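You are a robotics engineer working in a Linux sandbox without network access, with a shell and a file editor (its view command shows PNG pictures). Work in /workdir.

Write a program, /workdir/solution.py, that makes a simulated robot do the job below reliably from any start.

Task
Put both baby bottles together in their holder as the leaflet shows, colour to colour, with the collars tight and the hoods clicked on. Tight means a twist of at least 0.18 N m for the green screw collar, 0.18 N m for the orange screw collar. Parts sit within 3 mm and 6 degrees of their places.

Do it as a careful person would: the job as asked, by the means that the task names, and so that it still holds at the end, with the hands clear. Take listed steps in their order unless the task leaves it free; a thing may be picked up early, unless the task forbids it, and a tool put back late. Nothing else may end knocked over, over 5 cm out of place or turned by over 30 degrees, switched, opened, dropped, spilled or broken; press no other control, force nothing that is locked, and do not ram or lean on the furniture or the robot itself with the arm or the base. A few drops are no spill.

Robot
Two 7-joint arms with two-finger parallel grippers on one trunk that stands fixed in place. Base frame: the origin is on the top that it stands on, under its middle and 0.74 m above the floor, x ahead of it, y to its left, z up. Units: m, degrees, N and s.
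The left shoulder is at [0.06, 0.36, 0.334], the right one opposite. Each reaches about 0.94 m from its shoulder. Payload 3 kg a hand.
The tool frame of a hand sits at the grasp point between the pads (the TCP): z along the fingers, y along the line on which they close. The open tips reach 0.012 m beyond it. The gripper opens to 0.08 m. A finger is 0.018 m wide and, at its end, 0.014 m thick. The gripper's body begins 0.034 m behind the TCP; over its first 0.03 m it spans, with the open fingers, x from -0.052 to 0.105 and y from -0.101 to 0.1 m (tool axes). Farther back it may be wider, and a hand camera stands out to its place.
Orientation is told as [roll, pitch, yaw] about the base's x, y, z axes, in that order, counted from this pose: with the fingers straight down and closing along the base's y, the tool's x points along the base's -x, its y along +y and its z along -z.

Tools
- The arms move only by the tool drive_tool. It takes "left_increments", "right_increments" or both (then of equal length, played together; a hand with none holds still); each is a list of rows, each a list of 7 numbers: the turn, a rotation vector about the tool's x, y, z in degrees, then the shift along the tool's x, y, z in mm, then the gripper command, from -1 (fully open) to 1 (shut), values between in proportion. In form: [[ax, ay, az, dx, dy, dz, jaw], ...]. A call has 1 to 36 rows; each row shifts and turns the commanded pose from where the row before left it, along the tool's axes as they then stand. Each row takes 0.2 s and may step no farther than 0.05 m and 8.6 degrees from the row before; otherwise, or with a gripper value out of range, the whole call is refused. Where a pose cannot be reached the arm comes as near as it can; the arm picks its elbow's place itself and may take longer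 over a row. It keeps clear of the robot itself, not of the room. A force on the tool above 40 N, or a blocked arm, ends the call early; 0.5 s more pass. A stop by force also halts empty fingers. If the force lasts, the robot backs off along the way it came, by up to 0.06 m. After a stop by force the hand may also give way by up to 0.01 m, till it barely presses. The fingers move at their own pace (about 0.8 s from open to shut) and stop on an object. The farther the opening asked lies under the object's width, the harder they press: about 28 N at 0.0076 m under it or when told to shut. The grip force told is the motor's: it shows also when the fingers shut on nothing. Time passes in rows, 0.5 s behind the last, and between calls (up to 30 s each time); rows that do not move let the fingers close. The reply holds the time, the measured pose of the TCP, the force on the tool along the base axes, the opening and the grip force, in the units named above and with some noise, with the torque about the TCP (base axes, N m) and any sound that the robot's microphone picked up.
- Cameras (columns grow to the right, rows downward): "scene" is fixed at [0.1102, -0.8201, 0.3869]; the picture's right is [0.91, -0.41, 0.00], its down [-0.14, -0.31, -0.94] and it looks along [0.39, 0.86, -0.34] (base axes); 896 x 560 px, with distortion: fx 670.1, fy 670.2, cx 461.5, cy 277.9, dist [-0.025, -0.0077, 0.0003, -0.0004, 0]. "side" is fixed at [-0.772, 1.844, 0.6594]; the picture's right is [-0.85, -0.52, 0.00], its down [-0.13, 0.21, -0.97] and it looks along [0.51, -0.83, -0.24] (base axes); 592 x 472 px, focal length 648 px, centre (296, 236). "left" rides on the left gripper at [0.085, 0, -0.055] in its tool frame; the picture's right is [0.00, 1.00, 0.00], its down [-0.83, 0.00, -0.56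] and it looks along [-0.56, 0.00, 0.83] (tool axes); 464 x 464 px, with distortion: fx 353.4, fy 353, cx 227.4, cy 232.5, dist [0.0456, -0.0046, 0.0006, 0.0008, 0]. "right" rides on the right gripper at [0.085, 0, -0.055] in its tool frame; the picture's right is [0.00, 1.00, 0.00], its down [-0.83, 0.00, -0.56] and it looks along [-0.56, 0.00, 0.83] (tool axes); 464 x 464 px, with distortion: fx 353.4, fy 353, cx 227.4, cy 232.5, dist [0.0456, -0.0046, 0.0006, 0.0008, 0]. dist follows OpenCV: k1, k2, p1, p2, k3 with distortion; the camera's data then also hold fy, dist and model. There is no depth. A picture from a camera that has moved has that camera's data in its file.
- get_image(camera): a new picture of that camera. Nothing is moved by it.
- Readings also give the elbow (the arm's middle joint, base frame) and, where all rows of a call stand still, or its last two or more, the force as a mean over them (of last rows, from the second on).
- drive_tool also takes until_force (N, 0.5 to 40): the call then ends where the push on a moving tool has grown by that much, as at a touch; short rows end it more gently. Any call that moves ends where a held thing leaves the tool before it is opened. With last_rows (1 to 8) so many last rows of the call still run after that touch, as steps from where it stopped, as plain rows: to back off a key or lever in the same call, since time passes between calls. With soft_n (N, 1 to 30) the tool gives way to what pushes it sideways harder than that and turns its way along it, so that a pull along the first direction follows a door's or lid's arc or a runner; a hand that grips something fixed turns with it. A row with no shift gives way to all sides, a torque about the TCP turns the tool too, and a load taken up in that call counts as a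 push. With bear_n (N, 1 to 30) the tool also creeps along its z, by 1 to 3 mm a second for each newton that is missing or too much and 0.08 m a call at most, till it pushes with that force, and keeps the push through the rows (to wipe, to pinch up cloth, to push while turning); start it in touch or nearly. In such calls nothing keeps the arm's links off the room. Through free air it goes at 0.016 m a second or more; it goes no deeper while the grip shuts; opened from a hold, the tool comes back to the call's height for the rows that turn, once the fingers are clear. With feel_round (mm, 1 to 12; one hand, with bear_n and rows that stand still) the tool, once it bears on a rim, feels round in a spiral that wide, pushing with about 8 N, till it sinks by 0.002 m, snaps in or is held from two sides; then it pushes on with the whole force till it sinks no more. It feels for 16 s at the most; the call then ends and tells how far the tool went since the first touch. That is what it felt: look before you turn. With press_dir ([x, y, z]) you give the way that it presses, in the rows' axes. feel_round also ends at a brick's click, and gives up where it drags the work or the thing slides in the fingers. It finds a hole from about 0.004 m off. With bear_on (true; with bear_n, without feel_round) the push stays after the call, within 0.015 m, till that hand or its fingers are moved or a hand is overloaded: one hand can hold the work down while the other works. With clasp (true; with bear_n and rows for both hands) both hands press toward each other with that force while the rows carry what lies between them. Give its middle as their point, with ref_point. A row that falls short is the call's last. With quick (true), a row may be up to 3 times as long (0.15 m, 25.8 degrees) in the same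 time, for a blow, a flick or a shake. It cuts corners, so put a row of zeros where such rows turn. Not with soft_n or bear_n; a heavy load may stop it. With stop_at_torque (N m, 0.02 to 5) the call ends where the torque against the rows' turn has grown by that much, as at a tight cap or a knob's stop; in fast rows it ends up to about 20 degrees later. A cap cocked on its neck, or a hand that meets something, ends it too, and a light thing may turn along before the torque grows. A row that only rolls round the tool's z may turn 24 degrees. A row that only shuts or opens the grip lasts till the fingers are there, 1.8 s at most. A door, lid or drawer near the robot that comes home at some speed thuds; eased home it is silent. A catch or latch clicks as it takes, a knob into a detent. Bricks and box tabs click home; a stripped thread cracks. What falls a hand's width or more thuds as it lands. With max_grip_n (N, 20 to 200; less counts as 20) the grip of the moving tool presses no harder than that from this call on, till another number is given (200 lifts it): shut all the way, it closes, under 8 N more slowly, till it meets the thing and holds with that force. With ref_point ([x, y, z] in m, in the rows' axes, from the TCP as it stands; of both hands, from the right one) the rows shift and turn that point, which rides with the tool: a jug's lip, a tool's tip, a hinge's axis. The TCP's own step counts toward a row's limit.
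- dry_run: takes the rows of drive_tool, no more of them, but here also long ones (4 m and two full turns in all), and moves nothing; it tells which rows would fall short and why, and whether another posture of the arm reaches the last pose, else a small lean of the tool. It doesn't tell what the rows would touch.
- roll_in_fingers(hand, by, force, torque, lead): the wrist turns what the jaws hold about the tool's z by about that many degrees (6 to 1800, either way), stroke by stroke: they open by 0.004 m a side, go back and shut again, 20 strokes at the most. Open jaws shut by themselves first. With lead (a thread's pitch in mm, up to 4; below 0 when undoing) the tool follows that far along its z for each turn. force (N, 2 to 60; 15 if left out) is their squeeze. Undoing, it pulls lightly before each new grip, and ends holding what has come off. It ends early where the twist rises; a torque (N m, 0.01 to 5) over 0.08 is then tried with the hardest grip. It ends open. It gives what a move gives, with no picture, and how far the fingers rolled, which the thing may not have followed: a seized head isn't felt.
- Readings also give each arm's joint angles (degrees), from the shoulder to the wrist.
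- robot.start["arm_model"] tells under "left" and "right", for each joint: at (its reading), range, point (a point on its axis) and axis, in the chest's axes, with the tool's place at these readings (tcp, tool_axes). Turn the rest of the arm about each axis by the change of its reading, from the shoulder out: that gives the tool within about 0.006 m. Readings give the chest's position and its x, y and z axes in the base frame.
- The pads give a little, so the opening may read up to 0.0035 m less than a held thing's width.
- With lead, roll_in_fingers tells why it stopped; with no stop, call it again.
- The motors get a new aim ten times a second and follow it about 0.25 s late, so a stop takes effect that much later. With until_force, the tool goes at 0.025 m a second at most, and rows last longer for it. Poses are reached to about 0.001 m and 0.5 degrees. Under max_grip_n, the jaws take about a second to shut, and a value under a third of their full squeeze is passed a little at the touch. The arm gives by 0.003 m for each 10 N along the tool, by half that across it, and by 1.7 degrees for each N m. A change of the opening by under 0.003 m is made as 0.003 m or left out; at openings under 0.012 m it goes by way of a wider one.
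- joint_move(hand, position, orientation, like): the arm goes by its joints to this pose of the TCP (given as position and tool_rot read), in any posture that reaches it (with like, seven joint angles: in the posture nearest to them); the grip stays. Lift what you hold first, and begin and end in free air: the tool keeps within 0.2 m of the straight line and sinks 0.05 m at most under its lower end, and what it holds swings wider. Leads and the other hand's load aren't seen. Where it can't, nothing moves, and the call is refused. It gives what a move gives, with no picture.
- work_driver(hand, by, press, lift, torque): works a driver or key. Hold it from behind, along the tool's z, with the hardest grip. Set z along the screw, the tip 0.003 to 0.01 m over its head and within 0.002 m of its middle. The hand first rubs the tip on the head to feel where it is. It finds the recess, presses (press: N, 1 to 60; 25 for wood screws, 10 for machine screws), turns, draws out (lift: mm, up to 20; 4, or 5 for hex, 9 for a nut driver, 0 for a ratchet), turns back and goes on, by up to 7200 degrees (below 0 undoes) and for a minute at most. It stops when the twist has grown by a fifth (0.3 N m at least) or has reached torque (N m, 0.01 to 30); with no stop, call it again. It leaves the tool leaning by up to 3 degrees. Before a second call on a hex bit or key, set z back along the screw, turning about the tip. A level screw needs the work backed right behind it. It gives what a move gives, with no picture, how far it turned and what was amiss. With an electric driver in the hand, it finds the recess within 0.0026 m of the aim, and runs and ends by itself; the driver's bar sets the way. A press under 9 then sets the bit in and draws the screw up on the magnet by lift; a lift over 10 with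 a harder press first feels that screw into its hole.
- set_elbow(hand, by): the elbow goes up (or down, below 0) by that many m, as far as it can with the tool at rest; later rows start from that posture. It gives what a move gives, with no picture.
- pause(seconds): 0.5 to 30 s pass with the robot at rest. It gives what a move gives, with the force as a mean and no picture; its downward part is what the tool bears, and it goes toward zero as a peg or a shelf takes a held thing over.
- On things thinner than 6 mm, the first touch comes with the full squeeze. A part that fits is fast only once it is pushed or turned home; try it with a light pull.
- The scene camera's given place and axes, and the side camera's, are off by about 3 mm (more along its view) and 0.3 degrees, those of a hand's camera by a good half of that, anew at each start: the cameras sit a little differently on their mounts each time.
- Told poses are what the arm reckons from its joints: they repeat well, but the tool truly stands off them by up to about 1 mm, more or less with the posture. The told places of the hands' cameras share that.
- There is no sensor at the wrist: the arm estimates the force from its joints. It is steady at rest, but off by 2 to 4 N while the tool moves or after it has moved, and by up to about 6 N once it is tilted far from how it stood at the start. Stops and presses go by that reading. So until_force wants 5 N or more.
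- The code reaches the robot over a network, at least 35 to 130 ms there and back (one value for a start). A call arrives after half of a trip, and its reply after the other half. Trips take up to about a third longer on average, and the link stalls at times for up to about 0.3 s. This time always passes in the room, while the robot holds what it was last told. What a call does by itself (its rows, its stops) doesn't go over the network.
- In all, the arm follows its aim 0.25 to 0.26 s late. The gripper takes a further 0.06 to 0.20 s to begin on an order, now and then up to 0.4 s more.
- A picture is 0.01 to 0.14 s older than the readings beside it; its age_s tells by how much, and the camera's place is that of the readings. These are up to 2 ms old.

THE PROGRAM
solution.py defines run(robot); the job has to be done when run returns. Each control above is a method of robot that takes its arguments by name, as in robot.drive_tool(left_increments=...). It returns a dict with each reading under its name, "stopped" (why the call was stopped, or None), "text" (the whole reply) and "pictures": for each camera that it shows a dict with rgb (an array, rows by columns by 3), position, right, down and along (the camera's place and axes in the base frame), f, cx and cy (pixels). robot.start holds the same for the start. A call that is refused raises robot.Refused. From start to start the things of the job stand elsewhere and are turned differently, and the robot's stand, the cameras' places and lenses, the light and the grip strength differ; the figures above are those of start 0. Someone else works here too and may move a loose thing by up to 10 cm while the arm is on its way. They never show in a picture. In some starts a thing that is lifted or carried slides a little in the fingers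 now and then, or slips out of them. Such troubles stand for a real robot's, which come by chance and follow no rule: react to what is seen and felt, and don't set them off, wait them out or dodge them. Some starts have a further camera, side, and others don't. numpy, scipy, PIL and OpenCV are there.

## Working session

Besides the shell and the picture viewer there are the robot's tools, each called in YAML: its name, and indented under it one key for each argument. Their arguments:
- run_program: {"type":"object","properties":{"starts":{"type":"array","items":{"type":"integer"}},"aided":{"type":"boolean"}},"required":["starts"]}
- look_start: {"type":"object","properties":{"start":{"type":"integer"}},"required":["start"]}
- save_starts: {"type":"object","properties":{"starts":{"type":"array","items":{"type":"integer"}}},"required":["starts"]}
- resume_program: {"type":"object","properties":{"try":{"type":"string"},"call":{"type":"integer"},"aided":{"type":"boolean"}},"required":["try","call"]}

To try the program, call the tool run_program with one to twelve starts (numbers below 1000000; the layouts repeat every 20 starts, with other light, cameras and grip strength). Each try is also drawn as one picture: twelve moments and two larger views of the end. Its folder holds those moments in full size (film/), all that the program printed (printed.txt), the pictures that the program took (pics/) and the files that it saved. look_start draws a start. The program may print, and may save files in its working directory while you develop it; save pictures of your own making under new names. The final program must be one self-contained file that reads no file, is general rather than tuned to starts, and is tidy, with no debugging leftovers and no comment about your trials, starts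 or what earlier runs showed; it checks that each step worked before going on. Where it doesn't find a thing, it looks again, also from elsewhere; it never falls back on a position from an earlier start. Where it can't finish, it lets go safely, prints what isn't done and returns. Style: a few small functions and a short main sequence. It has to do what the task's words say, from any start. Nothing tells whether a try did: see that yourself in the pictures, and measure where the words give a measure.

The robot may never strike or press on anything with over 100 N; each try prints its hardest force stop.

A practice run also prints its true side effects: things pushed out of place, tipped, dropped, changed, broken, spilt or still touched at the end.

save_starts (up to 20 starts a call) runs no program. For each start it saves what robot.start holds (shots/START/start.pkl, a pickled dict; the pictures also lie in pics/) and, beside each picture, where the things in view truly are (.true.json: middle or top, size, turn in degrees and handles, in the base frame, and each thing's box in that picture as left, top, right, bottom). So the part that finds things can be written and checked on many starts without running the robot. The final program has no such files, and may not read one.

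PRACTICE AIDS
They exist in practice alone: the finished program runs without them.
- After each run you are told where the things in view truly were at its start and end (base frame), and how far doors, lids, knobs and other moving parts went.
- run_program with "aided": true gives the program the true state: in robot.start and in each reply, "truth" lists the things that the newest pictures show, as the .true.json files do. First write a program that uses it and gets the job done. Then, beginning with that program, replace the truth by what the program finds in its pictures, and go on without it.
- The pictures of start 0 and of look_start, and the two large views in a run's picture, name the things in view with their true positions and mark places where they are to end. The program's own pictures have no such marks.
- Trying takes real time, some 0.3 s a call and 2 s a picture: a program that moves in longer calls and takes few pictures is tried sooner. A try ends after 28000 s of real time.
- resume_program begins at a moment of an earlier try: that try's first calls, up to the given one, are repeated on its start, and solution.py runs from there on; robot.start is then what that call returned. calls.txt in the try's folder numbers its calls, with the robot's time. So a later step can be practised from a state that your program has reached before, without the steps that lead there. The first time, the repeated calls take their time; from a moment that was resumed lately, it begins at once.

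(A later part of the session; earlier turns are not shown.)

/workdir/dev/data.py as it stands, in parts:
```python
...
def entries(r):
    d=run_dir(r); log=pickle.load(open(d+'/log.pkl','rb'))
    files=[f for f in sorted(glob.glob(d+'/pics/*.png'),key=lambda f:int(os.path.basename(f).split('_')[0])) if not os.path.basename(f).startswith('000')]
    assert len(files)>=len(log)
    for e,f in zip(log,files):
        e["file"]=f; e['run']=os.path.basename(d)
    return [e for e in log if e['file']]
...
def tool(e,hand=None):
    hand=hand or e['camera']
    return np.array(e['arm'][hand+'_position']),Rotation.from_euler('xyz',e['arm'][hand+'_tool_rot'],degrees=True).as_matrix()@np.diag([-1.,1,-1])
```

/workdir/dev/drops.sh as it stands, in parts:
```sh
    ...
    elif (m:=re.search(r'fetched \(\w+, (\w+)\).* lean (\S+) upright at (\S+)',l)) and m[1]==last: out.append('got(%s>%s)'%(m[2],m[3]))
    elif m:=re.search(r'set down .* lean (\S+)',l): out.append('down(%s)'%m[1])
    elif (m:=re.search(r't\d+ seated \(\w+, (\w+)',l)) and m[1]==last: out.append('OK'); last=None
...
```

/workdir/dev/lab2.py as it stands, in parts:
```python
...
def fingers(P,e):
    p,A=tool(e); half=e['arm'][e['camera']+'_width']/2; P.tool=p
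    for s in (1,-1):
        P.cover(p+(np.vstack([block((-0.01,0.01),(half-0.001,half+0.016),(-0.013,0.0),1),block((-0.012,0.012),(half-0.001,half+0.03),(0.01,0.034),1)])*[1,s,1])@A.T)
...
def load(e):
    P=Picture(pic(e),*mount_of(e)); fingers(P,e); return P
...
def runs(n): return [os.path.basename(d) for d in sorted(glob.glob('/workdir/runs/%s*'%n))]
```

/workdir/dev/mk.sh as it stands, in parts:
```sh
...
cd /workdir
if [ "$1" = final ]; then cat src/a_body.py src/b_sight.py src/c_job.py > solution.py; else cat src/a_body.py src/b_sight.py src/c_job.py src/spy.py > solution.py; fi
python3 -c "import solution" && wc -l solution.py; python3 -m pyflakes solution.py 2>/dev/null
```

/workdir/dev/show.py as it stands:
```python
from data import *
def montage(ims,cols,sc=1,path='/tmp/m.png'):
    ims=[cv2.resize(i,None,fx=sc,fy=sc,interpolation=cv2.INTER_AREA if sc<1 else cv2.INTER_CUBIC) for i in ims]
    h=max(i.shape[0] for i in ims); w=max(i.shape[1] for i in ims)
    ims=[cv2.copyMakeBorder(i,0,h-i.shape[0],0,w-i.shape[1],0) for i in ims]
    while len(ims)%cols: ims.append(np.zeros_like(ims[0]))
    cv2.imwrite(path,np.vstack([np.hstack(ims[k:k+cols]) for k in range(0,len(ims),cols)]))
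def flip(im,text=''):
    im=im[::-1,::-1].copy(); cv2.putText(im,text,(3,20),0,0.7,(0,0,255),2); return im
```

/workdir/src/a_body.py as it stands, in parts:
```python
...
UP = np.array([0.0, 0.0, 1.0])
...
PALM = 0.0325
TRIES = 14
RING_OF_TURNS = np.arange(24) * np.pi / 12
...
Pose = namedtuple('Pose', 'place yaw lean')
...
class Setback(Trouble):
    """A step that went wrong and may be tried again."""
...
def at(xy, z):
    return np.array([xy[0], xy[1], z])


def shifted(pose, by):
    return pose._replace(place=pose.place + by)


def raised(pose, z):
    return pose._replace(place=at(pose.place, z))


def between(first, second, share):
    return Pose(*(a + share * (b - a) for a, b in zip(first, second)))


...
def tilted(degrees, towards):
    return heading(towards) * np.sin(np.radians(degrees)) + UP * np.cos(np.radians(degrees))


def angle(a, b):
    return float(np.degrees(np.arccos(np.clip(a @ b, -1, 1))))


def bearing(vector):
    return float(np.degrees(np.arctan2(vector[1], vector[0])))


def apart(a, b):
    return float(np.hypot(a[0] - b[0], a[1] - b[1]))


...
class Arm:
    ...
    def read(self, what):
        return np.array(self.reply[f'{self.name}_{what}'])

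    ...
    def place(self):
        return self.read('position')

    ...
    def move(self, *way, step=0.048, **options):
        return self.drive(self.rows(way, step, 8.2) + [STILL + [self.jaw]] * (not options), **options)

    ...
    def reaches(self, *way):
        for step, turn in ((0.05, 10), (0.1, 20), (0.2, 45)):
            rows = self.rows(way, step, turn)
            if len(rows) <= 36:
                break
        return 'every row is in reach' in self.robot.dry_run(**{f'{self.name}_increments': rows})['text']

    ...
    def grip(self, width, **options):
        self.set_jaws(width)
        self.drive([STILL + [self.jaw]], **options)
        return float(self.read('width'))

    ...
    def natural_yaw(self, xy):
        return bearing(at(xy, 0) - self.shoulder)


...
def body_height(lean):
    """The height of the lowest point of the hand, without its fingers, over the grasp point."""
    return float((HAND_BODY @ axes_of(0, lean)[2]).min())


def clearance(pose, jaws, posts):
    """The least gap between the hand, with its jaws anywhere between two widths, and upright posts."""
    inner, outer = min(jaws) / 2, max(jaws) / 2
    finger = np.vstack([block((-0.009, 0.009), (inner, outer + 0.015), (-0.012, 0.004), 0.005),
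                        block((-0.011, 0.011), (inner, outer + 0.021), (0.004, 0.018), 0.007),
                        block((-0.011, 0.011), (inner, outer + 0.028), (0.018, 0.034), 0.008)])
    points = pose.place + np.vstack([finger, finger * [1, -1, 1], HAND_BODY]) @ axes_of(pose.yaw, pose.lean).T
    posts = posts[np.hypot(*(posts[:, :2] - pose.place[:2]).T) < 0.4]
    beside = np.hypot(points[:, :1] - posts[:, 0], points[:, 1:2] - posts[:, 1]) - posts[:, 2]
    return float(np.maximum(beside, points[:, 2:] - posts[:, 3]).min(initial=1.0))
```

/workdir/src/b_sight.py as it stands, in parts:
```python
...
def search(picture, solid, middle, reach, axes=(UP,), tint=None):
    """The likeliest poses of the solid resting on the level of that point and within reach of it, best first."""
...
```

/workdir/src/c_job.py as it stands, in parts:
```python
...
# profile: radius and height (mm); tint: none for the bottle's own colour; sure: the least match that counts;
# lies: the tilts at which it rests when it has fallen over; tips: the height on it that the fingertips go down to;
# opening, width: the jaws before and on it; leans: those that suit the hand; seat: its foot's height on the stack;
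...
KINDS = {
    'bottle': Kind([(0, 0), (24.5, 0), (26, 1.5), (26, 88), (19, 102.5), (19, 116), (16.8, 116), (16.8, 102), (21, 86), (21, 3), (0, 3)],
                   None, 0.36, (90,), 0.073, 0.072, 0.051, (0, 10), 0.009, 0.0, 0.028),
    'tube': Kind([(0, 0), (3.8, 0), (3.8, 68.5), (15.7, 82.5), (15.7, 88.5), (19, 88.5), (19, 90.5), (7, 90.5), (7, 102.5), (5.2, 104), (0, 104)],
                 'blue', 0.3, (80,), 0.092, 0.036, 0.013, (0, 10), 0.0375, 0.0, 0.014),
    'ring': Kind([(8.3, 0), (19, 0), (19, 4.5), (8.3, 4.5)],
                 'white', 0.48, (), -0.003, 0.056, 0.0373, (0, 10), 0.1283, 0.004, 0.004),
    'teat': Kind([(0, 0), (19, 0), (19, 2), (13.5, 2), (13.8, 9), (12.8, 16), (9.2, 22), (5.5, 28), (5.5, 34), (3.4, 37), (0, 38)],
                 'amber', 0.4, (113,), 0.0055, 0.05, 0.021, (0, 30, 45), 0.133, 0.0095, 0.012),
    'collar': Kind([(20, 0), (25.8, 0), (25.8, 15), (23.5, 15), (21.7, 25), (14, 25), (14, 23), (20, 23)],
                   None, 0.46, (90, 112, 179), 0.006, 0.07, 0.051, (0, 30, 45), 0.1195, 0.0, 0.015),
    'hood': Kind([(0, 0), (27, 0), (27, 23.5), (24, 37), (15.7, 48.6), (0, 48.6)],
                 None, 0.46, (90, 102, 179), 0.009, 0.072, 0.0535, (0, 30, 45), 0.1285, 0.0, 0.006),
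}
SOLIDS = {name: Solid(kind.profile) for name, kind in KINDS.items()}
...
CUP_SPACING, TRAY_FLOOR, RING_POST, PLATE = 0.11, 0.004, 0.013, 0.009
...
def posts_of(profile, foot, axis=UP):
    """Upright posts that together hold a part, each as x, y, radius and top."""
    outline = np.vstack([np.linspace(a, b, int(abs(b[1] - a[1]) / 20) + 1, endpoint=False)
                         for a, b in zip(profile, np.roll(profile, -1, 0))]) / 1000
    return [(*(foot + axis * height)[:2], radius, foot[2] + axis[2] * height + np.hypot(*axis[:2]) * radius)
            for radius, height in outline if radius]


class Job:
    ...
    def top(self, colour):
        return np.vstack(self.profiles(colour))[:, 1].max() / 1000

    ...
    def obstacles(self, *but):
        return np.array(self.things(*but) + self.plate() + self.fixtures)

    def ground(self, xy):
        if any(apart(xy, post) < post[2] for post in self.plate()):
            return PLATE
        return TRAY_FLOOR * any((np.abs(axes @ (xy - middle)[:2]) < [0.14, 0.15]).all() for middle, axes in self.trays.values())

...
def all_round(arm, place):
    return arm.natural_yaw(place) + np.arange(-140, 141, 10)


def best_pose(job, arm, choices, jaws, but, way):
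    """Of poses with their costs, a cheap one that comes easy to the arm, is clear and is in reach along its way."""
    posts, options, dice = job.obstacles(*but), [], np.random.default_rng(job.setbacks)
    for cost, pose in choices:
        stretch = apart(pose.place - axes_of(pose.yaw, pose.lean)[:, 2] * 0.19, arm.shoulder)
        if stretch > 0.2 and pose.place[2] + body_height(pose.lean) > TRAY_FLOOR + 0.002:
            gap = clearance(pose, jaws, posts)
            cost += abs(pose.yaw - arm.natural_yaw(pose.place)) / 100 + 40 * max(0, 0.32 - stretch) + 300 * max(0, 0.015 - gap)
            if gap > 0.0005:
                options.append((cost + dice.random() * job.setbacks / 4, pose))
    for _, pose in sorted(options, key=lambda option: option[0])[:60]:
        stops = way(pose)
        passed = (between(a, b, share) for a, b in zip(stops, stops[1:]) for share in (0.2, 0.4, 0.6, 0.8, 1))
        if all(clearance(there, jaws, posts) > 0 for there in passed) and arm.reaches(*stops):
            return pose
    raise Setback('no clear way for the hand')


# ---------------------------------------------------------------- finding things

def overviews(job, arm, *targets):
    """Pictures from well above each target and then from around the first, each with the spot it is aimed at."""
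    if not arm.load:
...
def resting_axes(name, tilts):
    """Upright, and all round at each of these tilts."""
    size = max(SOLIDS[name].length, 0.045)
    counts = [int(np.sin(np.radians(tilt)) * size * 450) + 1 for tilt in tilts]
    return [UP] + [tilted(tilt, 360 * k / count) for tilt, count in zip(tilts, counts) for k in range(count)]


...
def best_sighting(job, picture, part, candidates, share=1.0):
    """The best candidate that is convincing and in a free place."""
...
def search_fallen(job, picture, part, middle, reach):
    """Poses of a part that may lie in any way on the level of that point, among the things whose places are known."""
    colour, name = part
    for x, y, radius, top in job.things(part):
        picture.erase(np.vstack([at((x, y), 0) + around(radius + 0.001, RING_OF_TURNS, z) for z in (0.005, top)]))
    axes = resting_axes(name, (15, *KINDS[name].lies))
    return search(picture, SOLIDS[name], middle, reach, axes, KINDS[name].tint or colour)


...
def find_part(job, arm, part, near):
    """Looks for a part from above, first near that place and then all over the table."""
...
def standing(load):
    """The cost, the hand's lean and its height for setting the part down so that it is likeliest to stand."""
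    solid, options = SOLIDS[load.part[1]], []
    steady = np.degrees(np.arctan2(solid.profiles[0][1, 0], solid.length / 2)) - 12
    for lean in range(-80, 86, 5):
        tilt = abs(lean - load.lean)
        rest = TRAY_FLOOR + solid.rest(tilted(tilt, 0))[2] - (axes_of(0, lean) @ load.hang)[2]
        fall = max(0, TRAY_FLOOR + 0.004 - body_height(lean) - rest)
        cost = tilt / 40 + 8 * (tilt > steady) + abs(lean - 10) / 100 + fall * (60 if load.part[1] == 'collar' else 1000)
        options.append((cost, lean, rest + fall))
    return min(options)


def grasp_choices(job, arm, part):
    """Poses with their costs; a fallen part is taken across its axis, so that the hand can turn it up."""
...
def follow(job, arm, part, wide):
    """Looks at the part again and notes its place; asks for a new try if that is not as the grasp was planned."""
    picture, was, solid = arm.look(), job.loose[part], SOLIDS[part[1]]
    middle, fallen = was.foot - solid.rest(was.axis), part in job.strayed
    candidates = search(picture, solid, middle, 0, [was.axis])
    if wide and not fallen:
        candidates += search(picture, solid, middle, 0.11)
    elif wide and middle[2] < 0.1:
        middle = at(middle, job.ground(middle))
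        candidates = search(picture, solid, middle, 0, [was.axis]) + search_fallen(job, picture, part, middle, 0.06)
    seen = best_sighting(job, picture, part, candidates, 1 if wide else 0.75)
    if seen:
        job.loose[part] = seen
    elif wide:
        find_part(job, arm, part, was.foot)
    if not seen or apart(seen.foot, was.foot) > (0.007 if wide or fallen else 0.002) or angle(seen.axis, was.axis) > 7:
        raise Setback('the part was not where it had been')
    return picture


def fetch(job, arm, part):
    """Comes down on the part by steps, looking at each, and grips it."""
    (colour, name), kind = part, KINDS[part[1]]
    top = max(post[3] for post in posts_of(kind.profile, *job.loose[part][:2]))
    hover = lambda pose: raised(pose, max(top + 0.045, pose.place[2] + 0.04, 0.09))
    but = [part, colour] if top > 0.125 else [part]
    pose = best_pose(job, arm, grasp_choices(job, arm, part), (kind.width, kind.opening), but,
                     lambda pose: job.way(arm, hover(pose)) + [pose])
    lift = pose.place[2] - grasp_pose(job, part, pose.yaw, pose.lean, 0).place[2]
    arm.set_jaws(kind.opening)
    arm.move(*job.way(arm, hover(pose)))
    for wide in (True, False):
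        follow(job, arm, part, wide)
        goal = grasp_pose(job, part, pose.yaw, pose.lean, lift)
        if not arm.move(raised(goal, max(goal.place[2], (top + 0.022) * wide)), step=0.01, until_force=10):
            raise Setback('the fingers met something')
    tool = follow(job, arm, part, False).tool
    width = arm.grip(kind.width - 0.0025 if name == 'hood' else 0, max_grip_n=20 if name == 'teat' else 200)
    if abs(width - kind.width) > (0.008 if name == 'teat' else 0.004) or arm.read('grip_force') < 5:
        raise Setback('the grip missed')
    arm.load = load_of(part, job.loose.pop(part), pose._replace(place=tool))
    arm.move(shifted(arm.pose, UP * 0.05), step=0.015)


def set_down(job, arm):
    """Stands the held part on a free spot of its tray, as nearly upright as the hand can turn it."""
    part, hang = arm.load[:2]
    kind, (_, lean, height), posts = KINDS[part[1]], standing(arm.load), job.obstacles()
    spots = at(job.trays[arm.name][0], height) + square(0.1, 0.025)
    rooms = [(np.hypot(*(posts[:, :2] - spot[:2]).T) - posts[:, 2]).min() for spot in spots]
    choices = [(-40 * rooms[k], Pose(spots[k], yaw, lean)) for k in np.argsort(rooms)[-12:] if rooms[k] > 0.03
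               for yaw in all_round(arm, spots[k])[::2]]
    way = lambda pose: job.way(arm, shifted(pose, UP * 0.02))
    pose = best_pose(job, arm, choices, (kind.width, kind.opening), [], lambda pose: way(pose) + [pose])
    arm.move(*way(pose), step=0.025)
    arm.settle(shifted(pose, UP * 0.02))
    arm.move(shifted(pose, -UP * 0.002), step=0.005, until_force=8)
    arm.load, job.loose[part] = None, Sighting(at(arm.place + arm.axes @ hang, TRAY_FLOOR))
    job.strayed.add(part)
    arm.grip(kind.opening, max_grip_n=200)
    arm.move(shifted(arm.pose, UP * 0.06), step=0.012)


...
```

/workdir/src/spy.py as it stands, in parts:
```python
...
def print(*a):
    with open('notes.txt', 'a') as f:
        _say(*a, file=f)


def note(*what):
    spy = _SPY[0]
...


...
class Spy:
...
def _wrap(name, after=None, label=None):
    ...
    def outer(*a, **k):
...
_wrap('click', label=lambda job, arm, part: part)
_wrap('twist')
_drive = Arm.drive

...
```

```bash
cd /workdir && ls runs/030_start22/film; awk '$1>=296' runs/030_start22/notes.txt | cut -c1-140 | head -8; awk '$1>=130 && $1<=225' runs/030_start21/notes.txt | grep -v "^[0-9]*   moved" | sed "s/'//g"| cut -c1-130 | head -30; cd dev; python3 - <<'E'
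from lab2 import *
print([(e['call'],e['label'][0][:4],*([round(angle(s[1],UP)),round(bearing(s[1])),round(s[2],2),s[0].round(3).tolist()] if (s:=e['loose'].get(e['label'][1])) else [])) for e in entries('030_start21') if 165<=e['call']<=215 and e['label']])
E
```

```text
00_0s.png
01_25s.png
02_49s.png
03_68s.png
04_97s.png
05_151s.png
06_201s.png
07_250s.png
08_315s.png
09_370s.png
10_460s.png
11_515s.png
297 t462  follow [0.2792 0.1416 0.0127] tilt 180 to -79 score 0.38 err [ 0.2 -0.4 -0.3] true tilt 180
299 t466 fetched ('green', 'collar') w 0.0511 hang [-3.2 -0.  -9.7] yaw -95 lean -14 upright at 165 0
301   SLID ('green', 'collar') [-0.4 -0.1  0.3] tilt 106 z 0.1449
302   stop: stopped in row 4 (left hand): the arm was blocked (forearm on something outside); the comm
302 t473 !! Setback in set_down ('put_on', ('green', 'collar')) stopped in row 4 (left hand): the arm was blocked (forearm on something outs
305   stop: stopped in row 2 (left hand): the arm was blocked (forearm on something outside); the comm
305 t476 !! Setback in set_down ('put_on', ('green', 'collar')) stopped in row 2 (left hand): the arm was blocked (forearm on something outs
306   stop: stopped in row 2 (left hand): the arm was blocked (forearm on something outside); the comm
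132 t253 fetched (green, tube) w 0.0118 hang [ -0.6  -0.  105.1] yaw 1 lean 0 upright at 0 3
134 t256 FORCED DROP (green, tube) [0.3776 0.1968 0.2568]
135   heard: thud
135 t258 !! Setback in carry (carry, (green, tube)) the part slipped out
141 t265 !! NOT seated (green, tube) dz -3.0 tilt 1.0 off 1.5 score 0.30 tint 0.00 err [ -65.5 -200.8   73.5] true tilt 80
142 t265 on stack (green, tube) None
145 t268 found again (green, tube) [0.3758 0.1556 0.0168] tilt 82 to -82 score 0.46 err [-1.2 -0.4  3.8] true tilt 80
145 t268 !! Setback in put_on (put_on, (green, tube)) the part does not sit right
150 t278  follow [0.3763 0.1563 0.0128] tilt 80 to -82 score 0.63 err [-0.7  0.3 -0.2] true tilt 80
152 t281  follow [0.3763 0.1566 0.0128] tilt 80 to -82 score 0.58 err [-0.7  0.6 -0.2] true tilt 80
154 t284 !! Setback in follow (fetch, (green, tube)) the part was not where it had been
159 t288  follow [0.3763 0.1564 0.0128] tilt 80 to -82 score 0.61 err [-0.7  0.4  0.8] true tilt 80
161 t291  follow [0.3764 0.1566 0.0128] tilt 80 to -82 score 0.57 err [-0.6  0.6  0.8] true tilt 80
163 t293  follow [0.3762 0.1566 0.0128] tilt 81 to -82 score 0.39 err [-0.8  0.6  0.8] true tilt 80
165 t296 fetched (green, tube) w 0.0128 hang [-97.2  -0.  -28.5] yaw 98 lean 30 upright at 111 0
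170   SLID (green, tube) [ 1.   0.2 -1.4] tilt 27 z 0.1005
170 t308   touch [0.4053 0.4384 0.1005] [0.1 2.1 1. ]
172 t311 set down (green, tube) [0.4051 0.4384 0.161 ] lean 85
172 t311 !! Setback in put_on (put_on, (green, tube)) the part does not stay upright
177 t317 !! Setback in follow (fetch, (green, tube)) the part was not where it had been
182 t333  follow [0.4023 0.4401 0.0166] tilt 79 to 176 score 0.61 err [-0.7  0.1 -0.4] true tilt 80
184 t345  follow [0.4022 0.44   0.0166] tilt 80 to 176 score 0.60 err [-0.8 -0.  -0.4] true tilt 80
186 t347 !! Setback in follow (fetch, (green, tube)) the part was not where it had been
191 t351  follow [0.4026 0.4403 0.0161] tilt 79 to 176 score 0.60 err [-0.4  0.3 -0.9] true tilt 80
193 t361  follow [0.403  0.4401 0.0161] tilt 80 to 176 score 0.59 err [ 0.   0.1 -0.9] true tilt 80
195 t364 !! Setback in follow (fetch, (green, tube)) the part was not where it had been
200 t368  follow [0.4024 0.4405 0.0168] tilt 80 to 176 score 0.59 err [-0.6  0.5  0.8] true tilt 80
202 t378  follow [0.4023 0.4409 0.0168] tilt 80 to 176 score 0.60 err [-0.7  0.9  0.8] true tilt 80
204 t380 !! Setback in follow (fetch, (green, tube)) the part was not where it had been
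209 t384  follow [0.4023 0.4411 0.0163] tilt 79 to 176 score 0.60 err [-0.7  1.1  0.3] true tilt 80
[(177, 'fetc', 0, 0, 0.0, [0.442, 0.434, 0.004]), (182, 'fetc', 80, 177, 0.54, [0.454, 0.437, 0.007]), (184, 'fetc', 79, 176, 0.61, [0.453, 0.437, 0.007]), (186, 'fetc', 80, 176, 0.6, [0.453, 0.437, 0.007]), (191, 'fetc', 80, 176, 0.6, [0.453, 0.437, 0.007]), (193, 'fetc', 79, 176, 0.6, [0.454, 0.437, 0.006]), (195, 'fetc', 80, 176, 0.59, [0.454, 0.437, 0.007]), (200, 'fetc', 80, 176, 0.59, [0.454, 0.437, 0.007]), (202, 'fetc', 80, 176, 0.59, [0.453, 0.437, 0.007]), (204, 'fetc', 80, 176, 0.6, [0.453, 0.437, 0.008]), (209, 'fetc', 80, 176, 0.6, [0.453, 0.437, 0.008]), (211, 'fetc', 79, 176, 0.6, [0.453, 0.437, 0.007]), (213, 'fetc', 80, 176, 0.59, [0.454, 0.437, 0.007])]
```

View /workdir/runs/030_start22/film.png

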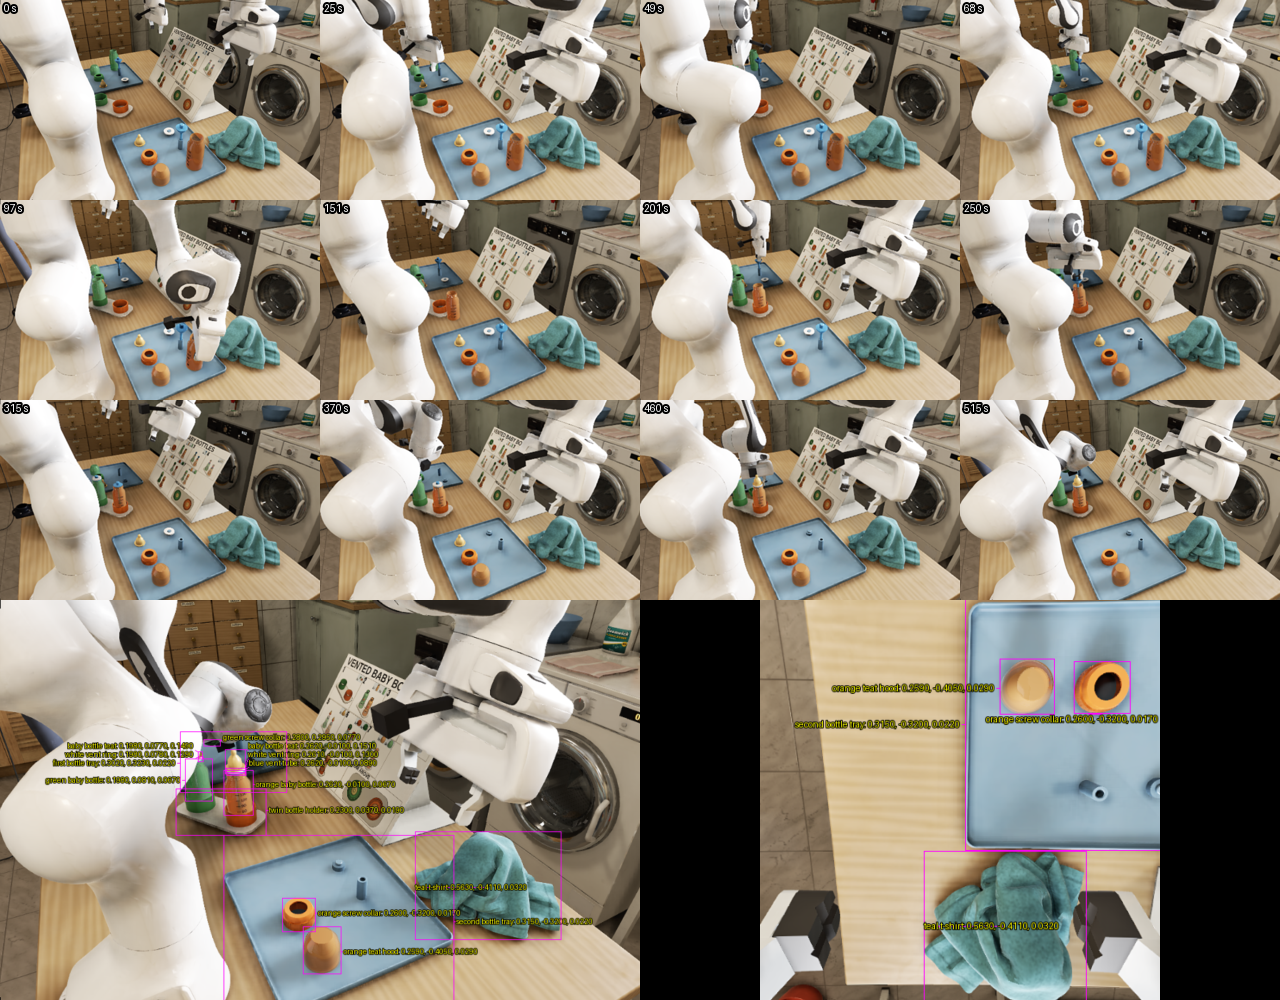

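```bash
cd /workdir && python3 - <<'E'
import json,glob,pickle,numpy as np
seen={}
for s in range(20):
    T={}
    for f in glob.glob(f'shots/{s}/**/*.true.json',recursive=True):
        d=json.load(open(f)); d=d if isinstance(d,list) else d.get('things',d)
        for t in d: T[t['name']]=t
    print(s,[(n[:14],np.round(t.get('centre',t.get('top')),2).tolist(),np.round(t.get('size',0),2).tolist()) for n,t in T.items() if not any(k in n for k in ('bottle','vent','collar','hood'))], 'tray',[round(t['centre'][0],2) for n,t in T.items() if 'tray' in n][:1])
st=pickle.load(open('shots/0/start.pkl','rb')); m=st['arm_model']['left']
print({k:np.round(v,3).tolist() for k,v in m.items()})
E
```

```text
0 [('teal t-shirt', [0.56, -0.36, 0.03], 0)] tray [0.3]
1 [('teal t-shirt', [0.61, -0.41, 0.03], 0)] tray [0.36]
2 [('teal t-shirt', [0.56, -0.41, 0.03], 0)] tray [0.3]
3 [('teal t-shirt', [0.61, -0.41, 0.03], 0)] tray [0.35]
4 [('teal t-shirt', [0.61, -0.41, 0.03], 0)] tray [0.37]
5 [('teal t-shirt', [0.56, -0.46, 0.03], 0)] tray [0.31]
6 [('teal t-shirt', [0.61, -0.36, 0.03], 0)] tray [0.36]
7 [('teal t-shirt', [0.56, -0.46, 0.03], 0)] tray [0.31]
8 [('teal t-shirt', [0.61, -0.31, 0.03], 0)] tray [0.35]
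9 [('teal t-shirt', [0.61, -0.41, 0.03], 0)] tray [0.36]
10 [('teal t-shirt', [0.61, -0.36, 0.03], 0)] tray [0.35]
11 [('teal t-shirt', [0.61, -0.41, 0.03], 0)] tray [0.36]
12 [('teal t-shirt', [0.61, -0.41, 0.03], 0)] tray [0.35]
13 [('teal t-shirt', [0.61, -0.46, 0.03], 0)] tray [0.36]
14 [('teal t-shirt', [0.56, -0.36, 0.03], 0)] tray [0.3]
15 [('teal t-shirt', [0.61, -0.41, 0.03], 0)] tray [0.35]
16 [('teal t-shirt', [0.61, -0.41, 0.03], 0)] tray [0.36]
17 [('teal t-shirt', [0.61, -0.41, 0.03], 0)] tray [0.36]
18 [('teal t-shirt', [0.56, -0.36, 0.03], 0)] tray [0.31]
19 [('teal t-shirt', [0.61, -0.36, 0.03], 0)] tray [0.35]Traceback (most recent call last):
  File "<stdin>", line 10, in <module>
    return _wrapfunc(a, 'round', decimals=decimals, out=out)
    return _wrapit(obj, method, *args, **kwds)
    result = getattr(arr, method)(*args, **kwds)
numpy._core._exceptions._UFuncOutputCastingError: Cannot cast ufunc 'multiply' output from dtype('float64') to dtype('bool') with casting rule 'same_kind'
```

```bash
cd /workdir/dev && cat > wr1.py <<'E'
from lab2 import *
st=pickle.load(open('/workdir/shots/0/start.pkl','rb'))
def fk(hand,q):
    m=st['arm_model'][hand]; P=np.array(m['point'],float); A=np.array(m['axis'],float); tcp=np.array(m['tcp'],float)
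    for j in range(7):
        R=Rotation.from_rotvec(A[j]*np.radians(q[j]-m['at'][j])); o=P[j].copy()
        P[j+1:]=R.apply(P[j+1:]-o)+o if j<6 else P[j+1:]; A[j+1:]=R.apply(A[j+1:]) if j<6 else A[j+1:]; tcp=R.apply(tcp-o)+o
    c=np.array(st['chest position']); return P+c,A,tcp+c
E_=[]
for r in runs('030')+runs('025_start1[3-5]'):
    for e in entries(r):
        if e['camera']=='scene': continue
        h=e['camera']; P,A,tcp=fk(h,e['arm'][h+'_joint angles']); p,T=tool(e); back=-T[:,2]; sh=P[0]
        W=P[5]+(p-tcp); el=np.array(e['arm'][h+'_elbow'])
        d=(W-p)@back; off=W-p-back*d
        f=sh+UP*0.3-(p+back*0.21); side=f-back*(f@back); side/=np.linalg.norm(side)
        Wm=p+back*0.21+side*0.088; fm=sh+UP*0.3-Wm; fm/=np.linalg.norm(fm)
        E_.append((d,np.linalg.norm(off),np.linalg.norm(Wm-W),angle(fm,-A[4]*np.sign(A[4]@(W-el))),angle(back,UP),A[5]@np.cross(back,off/0.088),*(el-sh)))
E_=np.array(E_); print(len(E_)); print(np.percentile(E_,[0,10,50,90,100],axis=0).round(3))
E
python3 wr1.py
```

```text
509
[[ 2.0700e-01  8.7000e-02  3.0000e-03  5.4570e+00  0.0000e+00 -1.0060e+00
  -1.5200e-01 -2.9700e-01  1.3300e-01]
 [ 2.0700e-01  8.8000e-02  3.0000e-03  1.6278e+01  1.0000e-01 -1.0030e+00
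  -5.0000e-03 -9.0000e-02  2.7700e-01]
 [ 2.0700e-01  8.8000e-02  7.0000e-03  2.0206e+01  4.1200e-01 -1.0000e+00
   6.7000e-02  9.0000e-03  3.1400e-01]
 [ 2.0700e-01  8.8000e-02  3.0000e-02  2.8496e+01  3.0201e+01 -9.9700e-01
   1.5100e-01  7.1000e-02  3.2500e-01]
 [ 2.0700e-01  8.9000e-02  1.1900e-01  3.2222e+01  8.0501e+01 -9.9400e-01
   2.1500e-01  1.9500e-01  3.2700e-01]]
```

```bash
cd /workdir && cat > dev/ed.py <<'E'
class F:
    def __init__(s,name): s.p='/workdir/src/'+name; s.t=open(s.p).read()
    def sub(s,old,new):
        assert s.t.count(old)==1,(s.t.count(old),old)
        s.t=s.t.replace(old,new); return s
    def block(s,start,end,new):
        a=s.t.index(start); b=s.t.index(end,a+1); s.t=s.t[:a]+new+s.t[b:]; return s
    def save(s): open(s.p,'w').write(s.t)
E
cd dev && python3 - <<'E'
from ed import F
a=F('a_body.py')
a.sub("TRIES = 14","TRIES = 20")
a.sub("""    posts = posts[np.hypot(*(posts[:, :2] - pose.place[:2]).T) < 0.4]
    beside = np.hypot(points[:, :1] - posts[:, 0], points[:, 1:2] - posts[:, 1]) - posts[:, 2]
    return float(np.maximum(beside, points[:, 2:] - posts[:, 3]).min(initial=1.0))""",
'''    return gap_between(points, posts)


def wrist_clearance(pose, shoulder, posts):
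    """The least gap of wrist and forearm to posts and to low clutter; the steeper the hand, the less sure their place."""
    back, elbow = tilted(pose.lean, pose.yaw), shoulder + UP * 0.25
    wrist = pose.place + back * 0.207
    wrist += unit(np.cross(back, np.cross(elbow - wrist, back))) * 0.088
    points = wrist + np.outer([0, 0.06, 0.12], unit(elbow - wrist))
    return min(gap_between(points, posts), wrist[2] - 0.04) - 0.06 - 0.0005 * abs(pose.lean)''')
a.sub('''def clearance(pose, jaws, posts):''','''def gap_between(points, posts):
    """The least gap between points and upright posts, each given as x, y, radius and top."""
    posts = posts[np.hypot(*(posts[:, :2] - points[0, :2]).T) < 0.42]
    beside = np.hypot(points[:, :1] - posts[:, 0], points[:, 1:2] - posts[:, 1]) - posts[:, 2]
    return float(np.maximum(beside, points[:, 2:] - posts[:, 3]).min(initial=1.0))


def clearance(pose, jaws, posts):''')
a.sub('''def angle(a, b):''','''def unit(vector):
    return vector / np.linalg.norm(vector)


def angle(a, b):''')
a.save()
c=F('c_job.py')
c.block("def best_pose(","# ---------------------------------------------------------------- finding",'''def best_pose(job, arm, choices, jaws, but, way):
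    """Of poses with their costs, a cheap one that comes easy to the arm, is clear and is in reach along its way."""
    posts, options, dice = job.obstacles(*but), [], np.random.default_rng(job.setbacks)
    gap_at = lambda pose: min(clearance(pose, jaws, posts), wrist_clearance(pose, arm.shoulder, job.known_posts))
    for cost, pose in choices:
        stretch = apart(pose.place + tilted(pose.lean, pose.yaw) * 0.19, arm.shoulder)
        if stretch > 0.2 and pose.place[2] + body_height(pose.lean) > TRAY_FLOOR + 0.002 and (gap := gap_at(pose)) > 0.0005:
            cost += abs(pose.yaw - arm.natural_yaw(pose.place)) / 100 + 40 * max(0, 0.32 - stretch) + 300 * max(0, 0.015 - gap)
            options.append((cost + dice.random() * min(job.setbacks / 4, 1.5), pose))
    for _, pose in sorted(options, key=lambda option: option[0])[:80]:
        stops = way(pose)
        passed = (between(a, b, share) for a, b in zip(stops, stops[1:]) for share in (0.2, 0.4, 0.6, 0.8, 1))
        if all(gap_at(there) > 0 for there in passed) and arm.reaches(*stops):
            return pose
    raise Setback('no clear way for the hand')


def room_at(spot, posts):
    return gap_between(at(spot, -1)[None], posts)


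''')
c.sub("wrist_clearance(pose, arm.shoulder, job.known_posts)","wrist_clearance(pose, arm.shoulder, posts)")
c.sub("None, 0.36, (90,),","None, 0.36, (90, 15),").sub("'blue', 0.3, (80,),","'blue', 0.3, (80, 15),").sub("'white', 0.48, (),","'white', 0.48, (15,),")
c.sub("'amber', 0.4, (113,),","'amber', 0.4, (113, 15),").sub("(90, 112, 179)","(179, 112, 90, 15)").sub("(90, 102, 179)","(102, 90, 179, 15)")
c.sub("""    axes = resting_axes(name, (15, *KINDS[name].lies))
    return search(picture, SOLIDS[name], middle, reach, axes, KINDS[name].tint or colour)""",
"""    return search(picture, SOLIDS[name], middle, reach, resting_axes(name, KINDS[name].lies), KINDS[name].tint or colour)""")
c.sub("# lies: the tilts at which it rests when it has fallen over;","# lies: the tilts at which it may rest after a fall;")
c.sub("""        cost = tilt / 40 + 8 * (tilt > steady) + abs(lean - 10) / 100 + fall * (60 if load.part[1] == 'collar' else 1000)
        options.append((cost, lean, rest + fall))""","""        cost = tilt / 40 if tilt < steady else 10 + abs(tilt - KINDS[name].lies[0]) / 40
        options.append((cost + abs(lean - 10) / 100 + fall * (60 if name == 'collar' else 1000), lean, rest + fall))""")
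c.sub("    solid, options = SOLIDS[load.part[1]], []\n","    name, solid, options = load.part[1], SOLIDS[load.part[1]], []\n")
c.sub("""    seen = best_sighting(job, picture, part, candidates, 1 if wide else 0.75)
""","""    if not wide and not candidates:
        return picture
    seen = best_sighting(job, picture, part, candidates, 1 if wide else 0.75)
""")
c.sub('''def fetch(job, arm, part):''','''def nudge(job, arm, part):
    """Pushes a part that cannot be gripped where it lies towards open ground, with shut fingers."""
    seen, posts, choices = job.loose[part], job.obstacles(part), []
    middle = seen.foot + seen.axis * SOLIDS[part[1]].length / 2
    body = np.array(posts_of(KINDS[part[1]].profile, seen.foot, seen.axis))
    for along in map(heading, range(0, 360, 20)):
        start = middle - along * (((middle[:2] - body[:, :2]) @ along[:2] + body[:, 2]).max() + 0.02)
        start[2] = max(job.ground(start), job.ground(middle)) + 0.017
        gain = sum(room_at(middle + along * way, posts) - room_at(middle, posts) for way in (0.03, 0.06))
        choices += [(-100 * gain, Pose(start, yaw, lean)) for yaw in all_round(arm, start)[::2] for lean in (0, 30, 50) if gain > 0]
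    push = lambda pose: unit(at(middle - pose.place, 0)) * 0.07
    way = lambda pose: job.way(arm, raised(pose, 0.09)) + [pose, shifted(pose, push(pose))]
    pose = best_pose(job, arm, choices, [0], [part], way)
    arm.grip(0)
    arm.move(*way(pose)[:-2])
    if arm.move(pose, step=0.01, until_force=8):
        arm.move(shifted(pose, push(pose)), step=0.01, until_force=10)
    arm.move(raised(arm.pose, 0.09), step=0.02)
    find_part(job, arm, part, middle)


def fetch(job, arm, part):''')
c.sub("""    pose = best_pose(job, arm, grasp_choices(job, arm, part), (kind.width, kind.opening), but,
                     lambda pose: job.way(arm, hover(pose)) + [pose])
""","""    try:
        pose = best_pose(job, arm, grasp_choices(job, arm, part), (kind.width, kind.opening), but,
                         lambda pose: job.way(arm, hover(pose)) + [pose])
    except Setback:
        nudge(job, arm, part)
        raise
""")
c.sub("rooms = [(np.hypot(*(posts[:, :2] - spot[:2]).T) - posts[:, 2]).min() for spot in spots]","rooms = [room_at(spot, posts) for spot in spots]")
c.save()
s=F('spy.py')
s.sub("_wrap('twist')","_wrap('twist')\n_wrap('nudge', lambda r, job, arm, part: note('NUDGED', part), lambda job, arm, part: part)").save()
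E
cd .. ; sed -i "s/    elif m:=re.search(r'set down/    elif 'NUDGED' in l: out.append('nudged@'+n)\n    elif m:=re.search(r'set down/" dev/drops.sh; dev/mk.sh
```

```text
1412 solution.py
```

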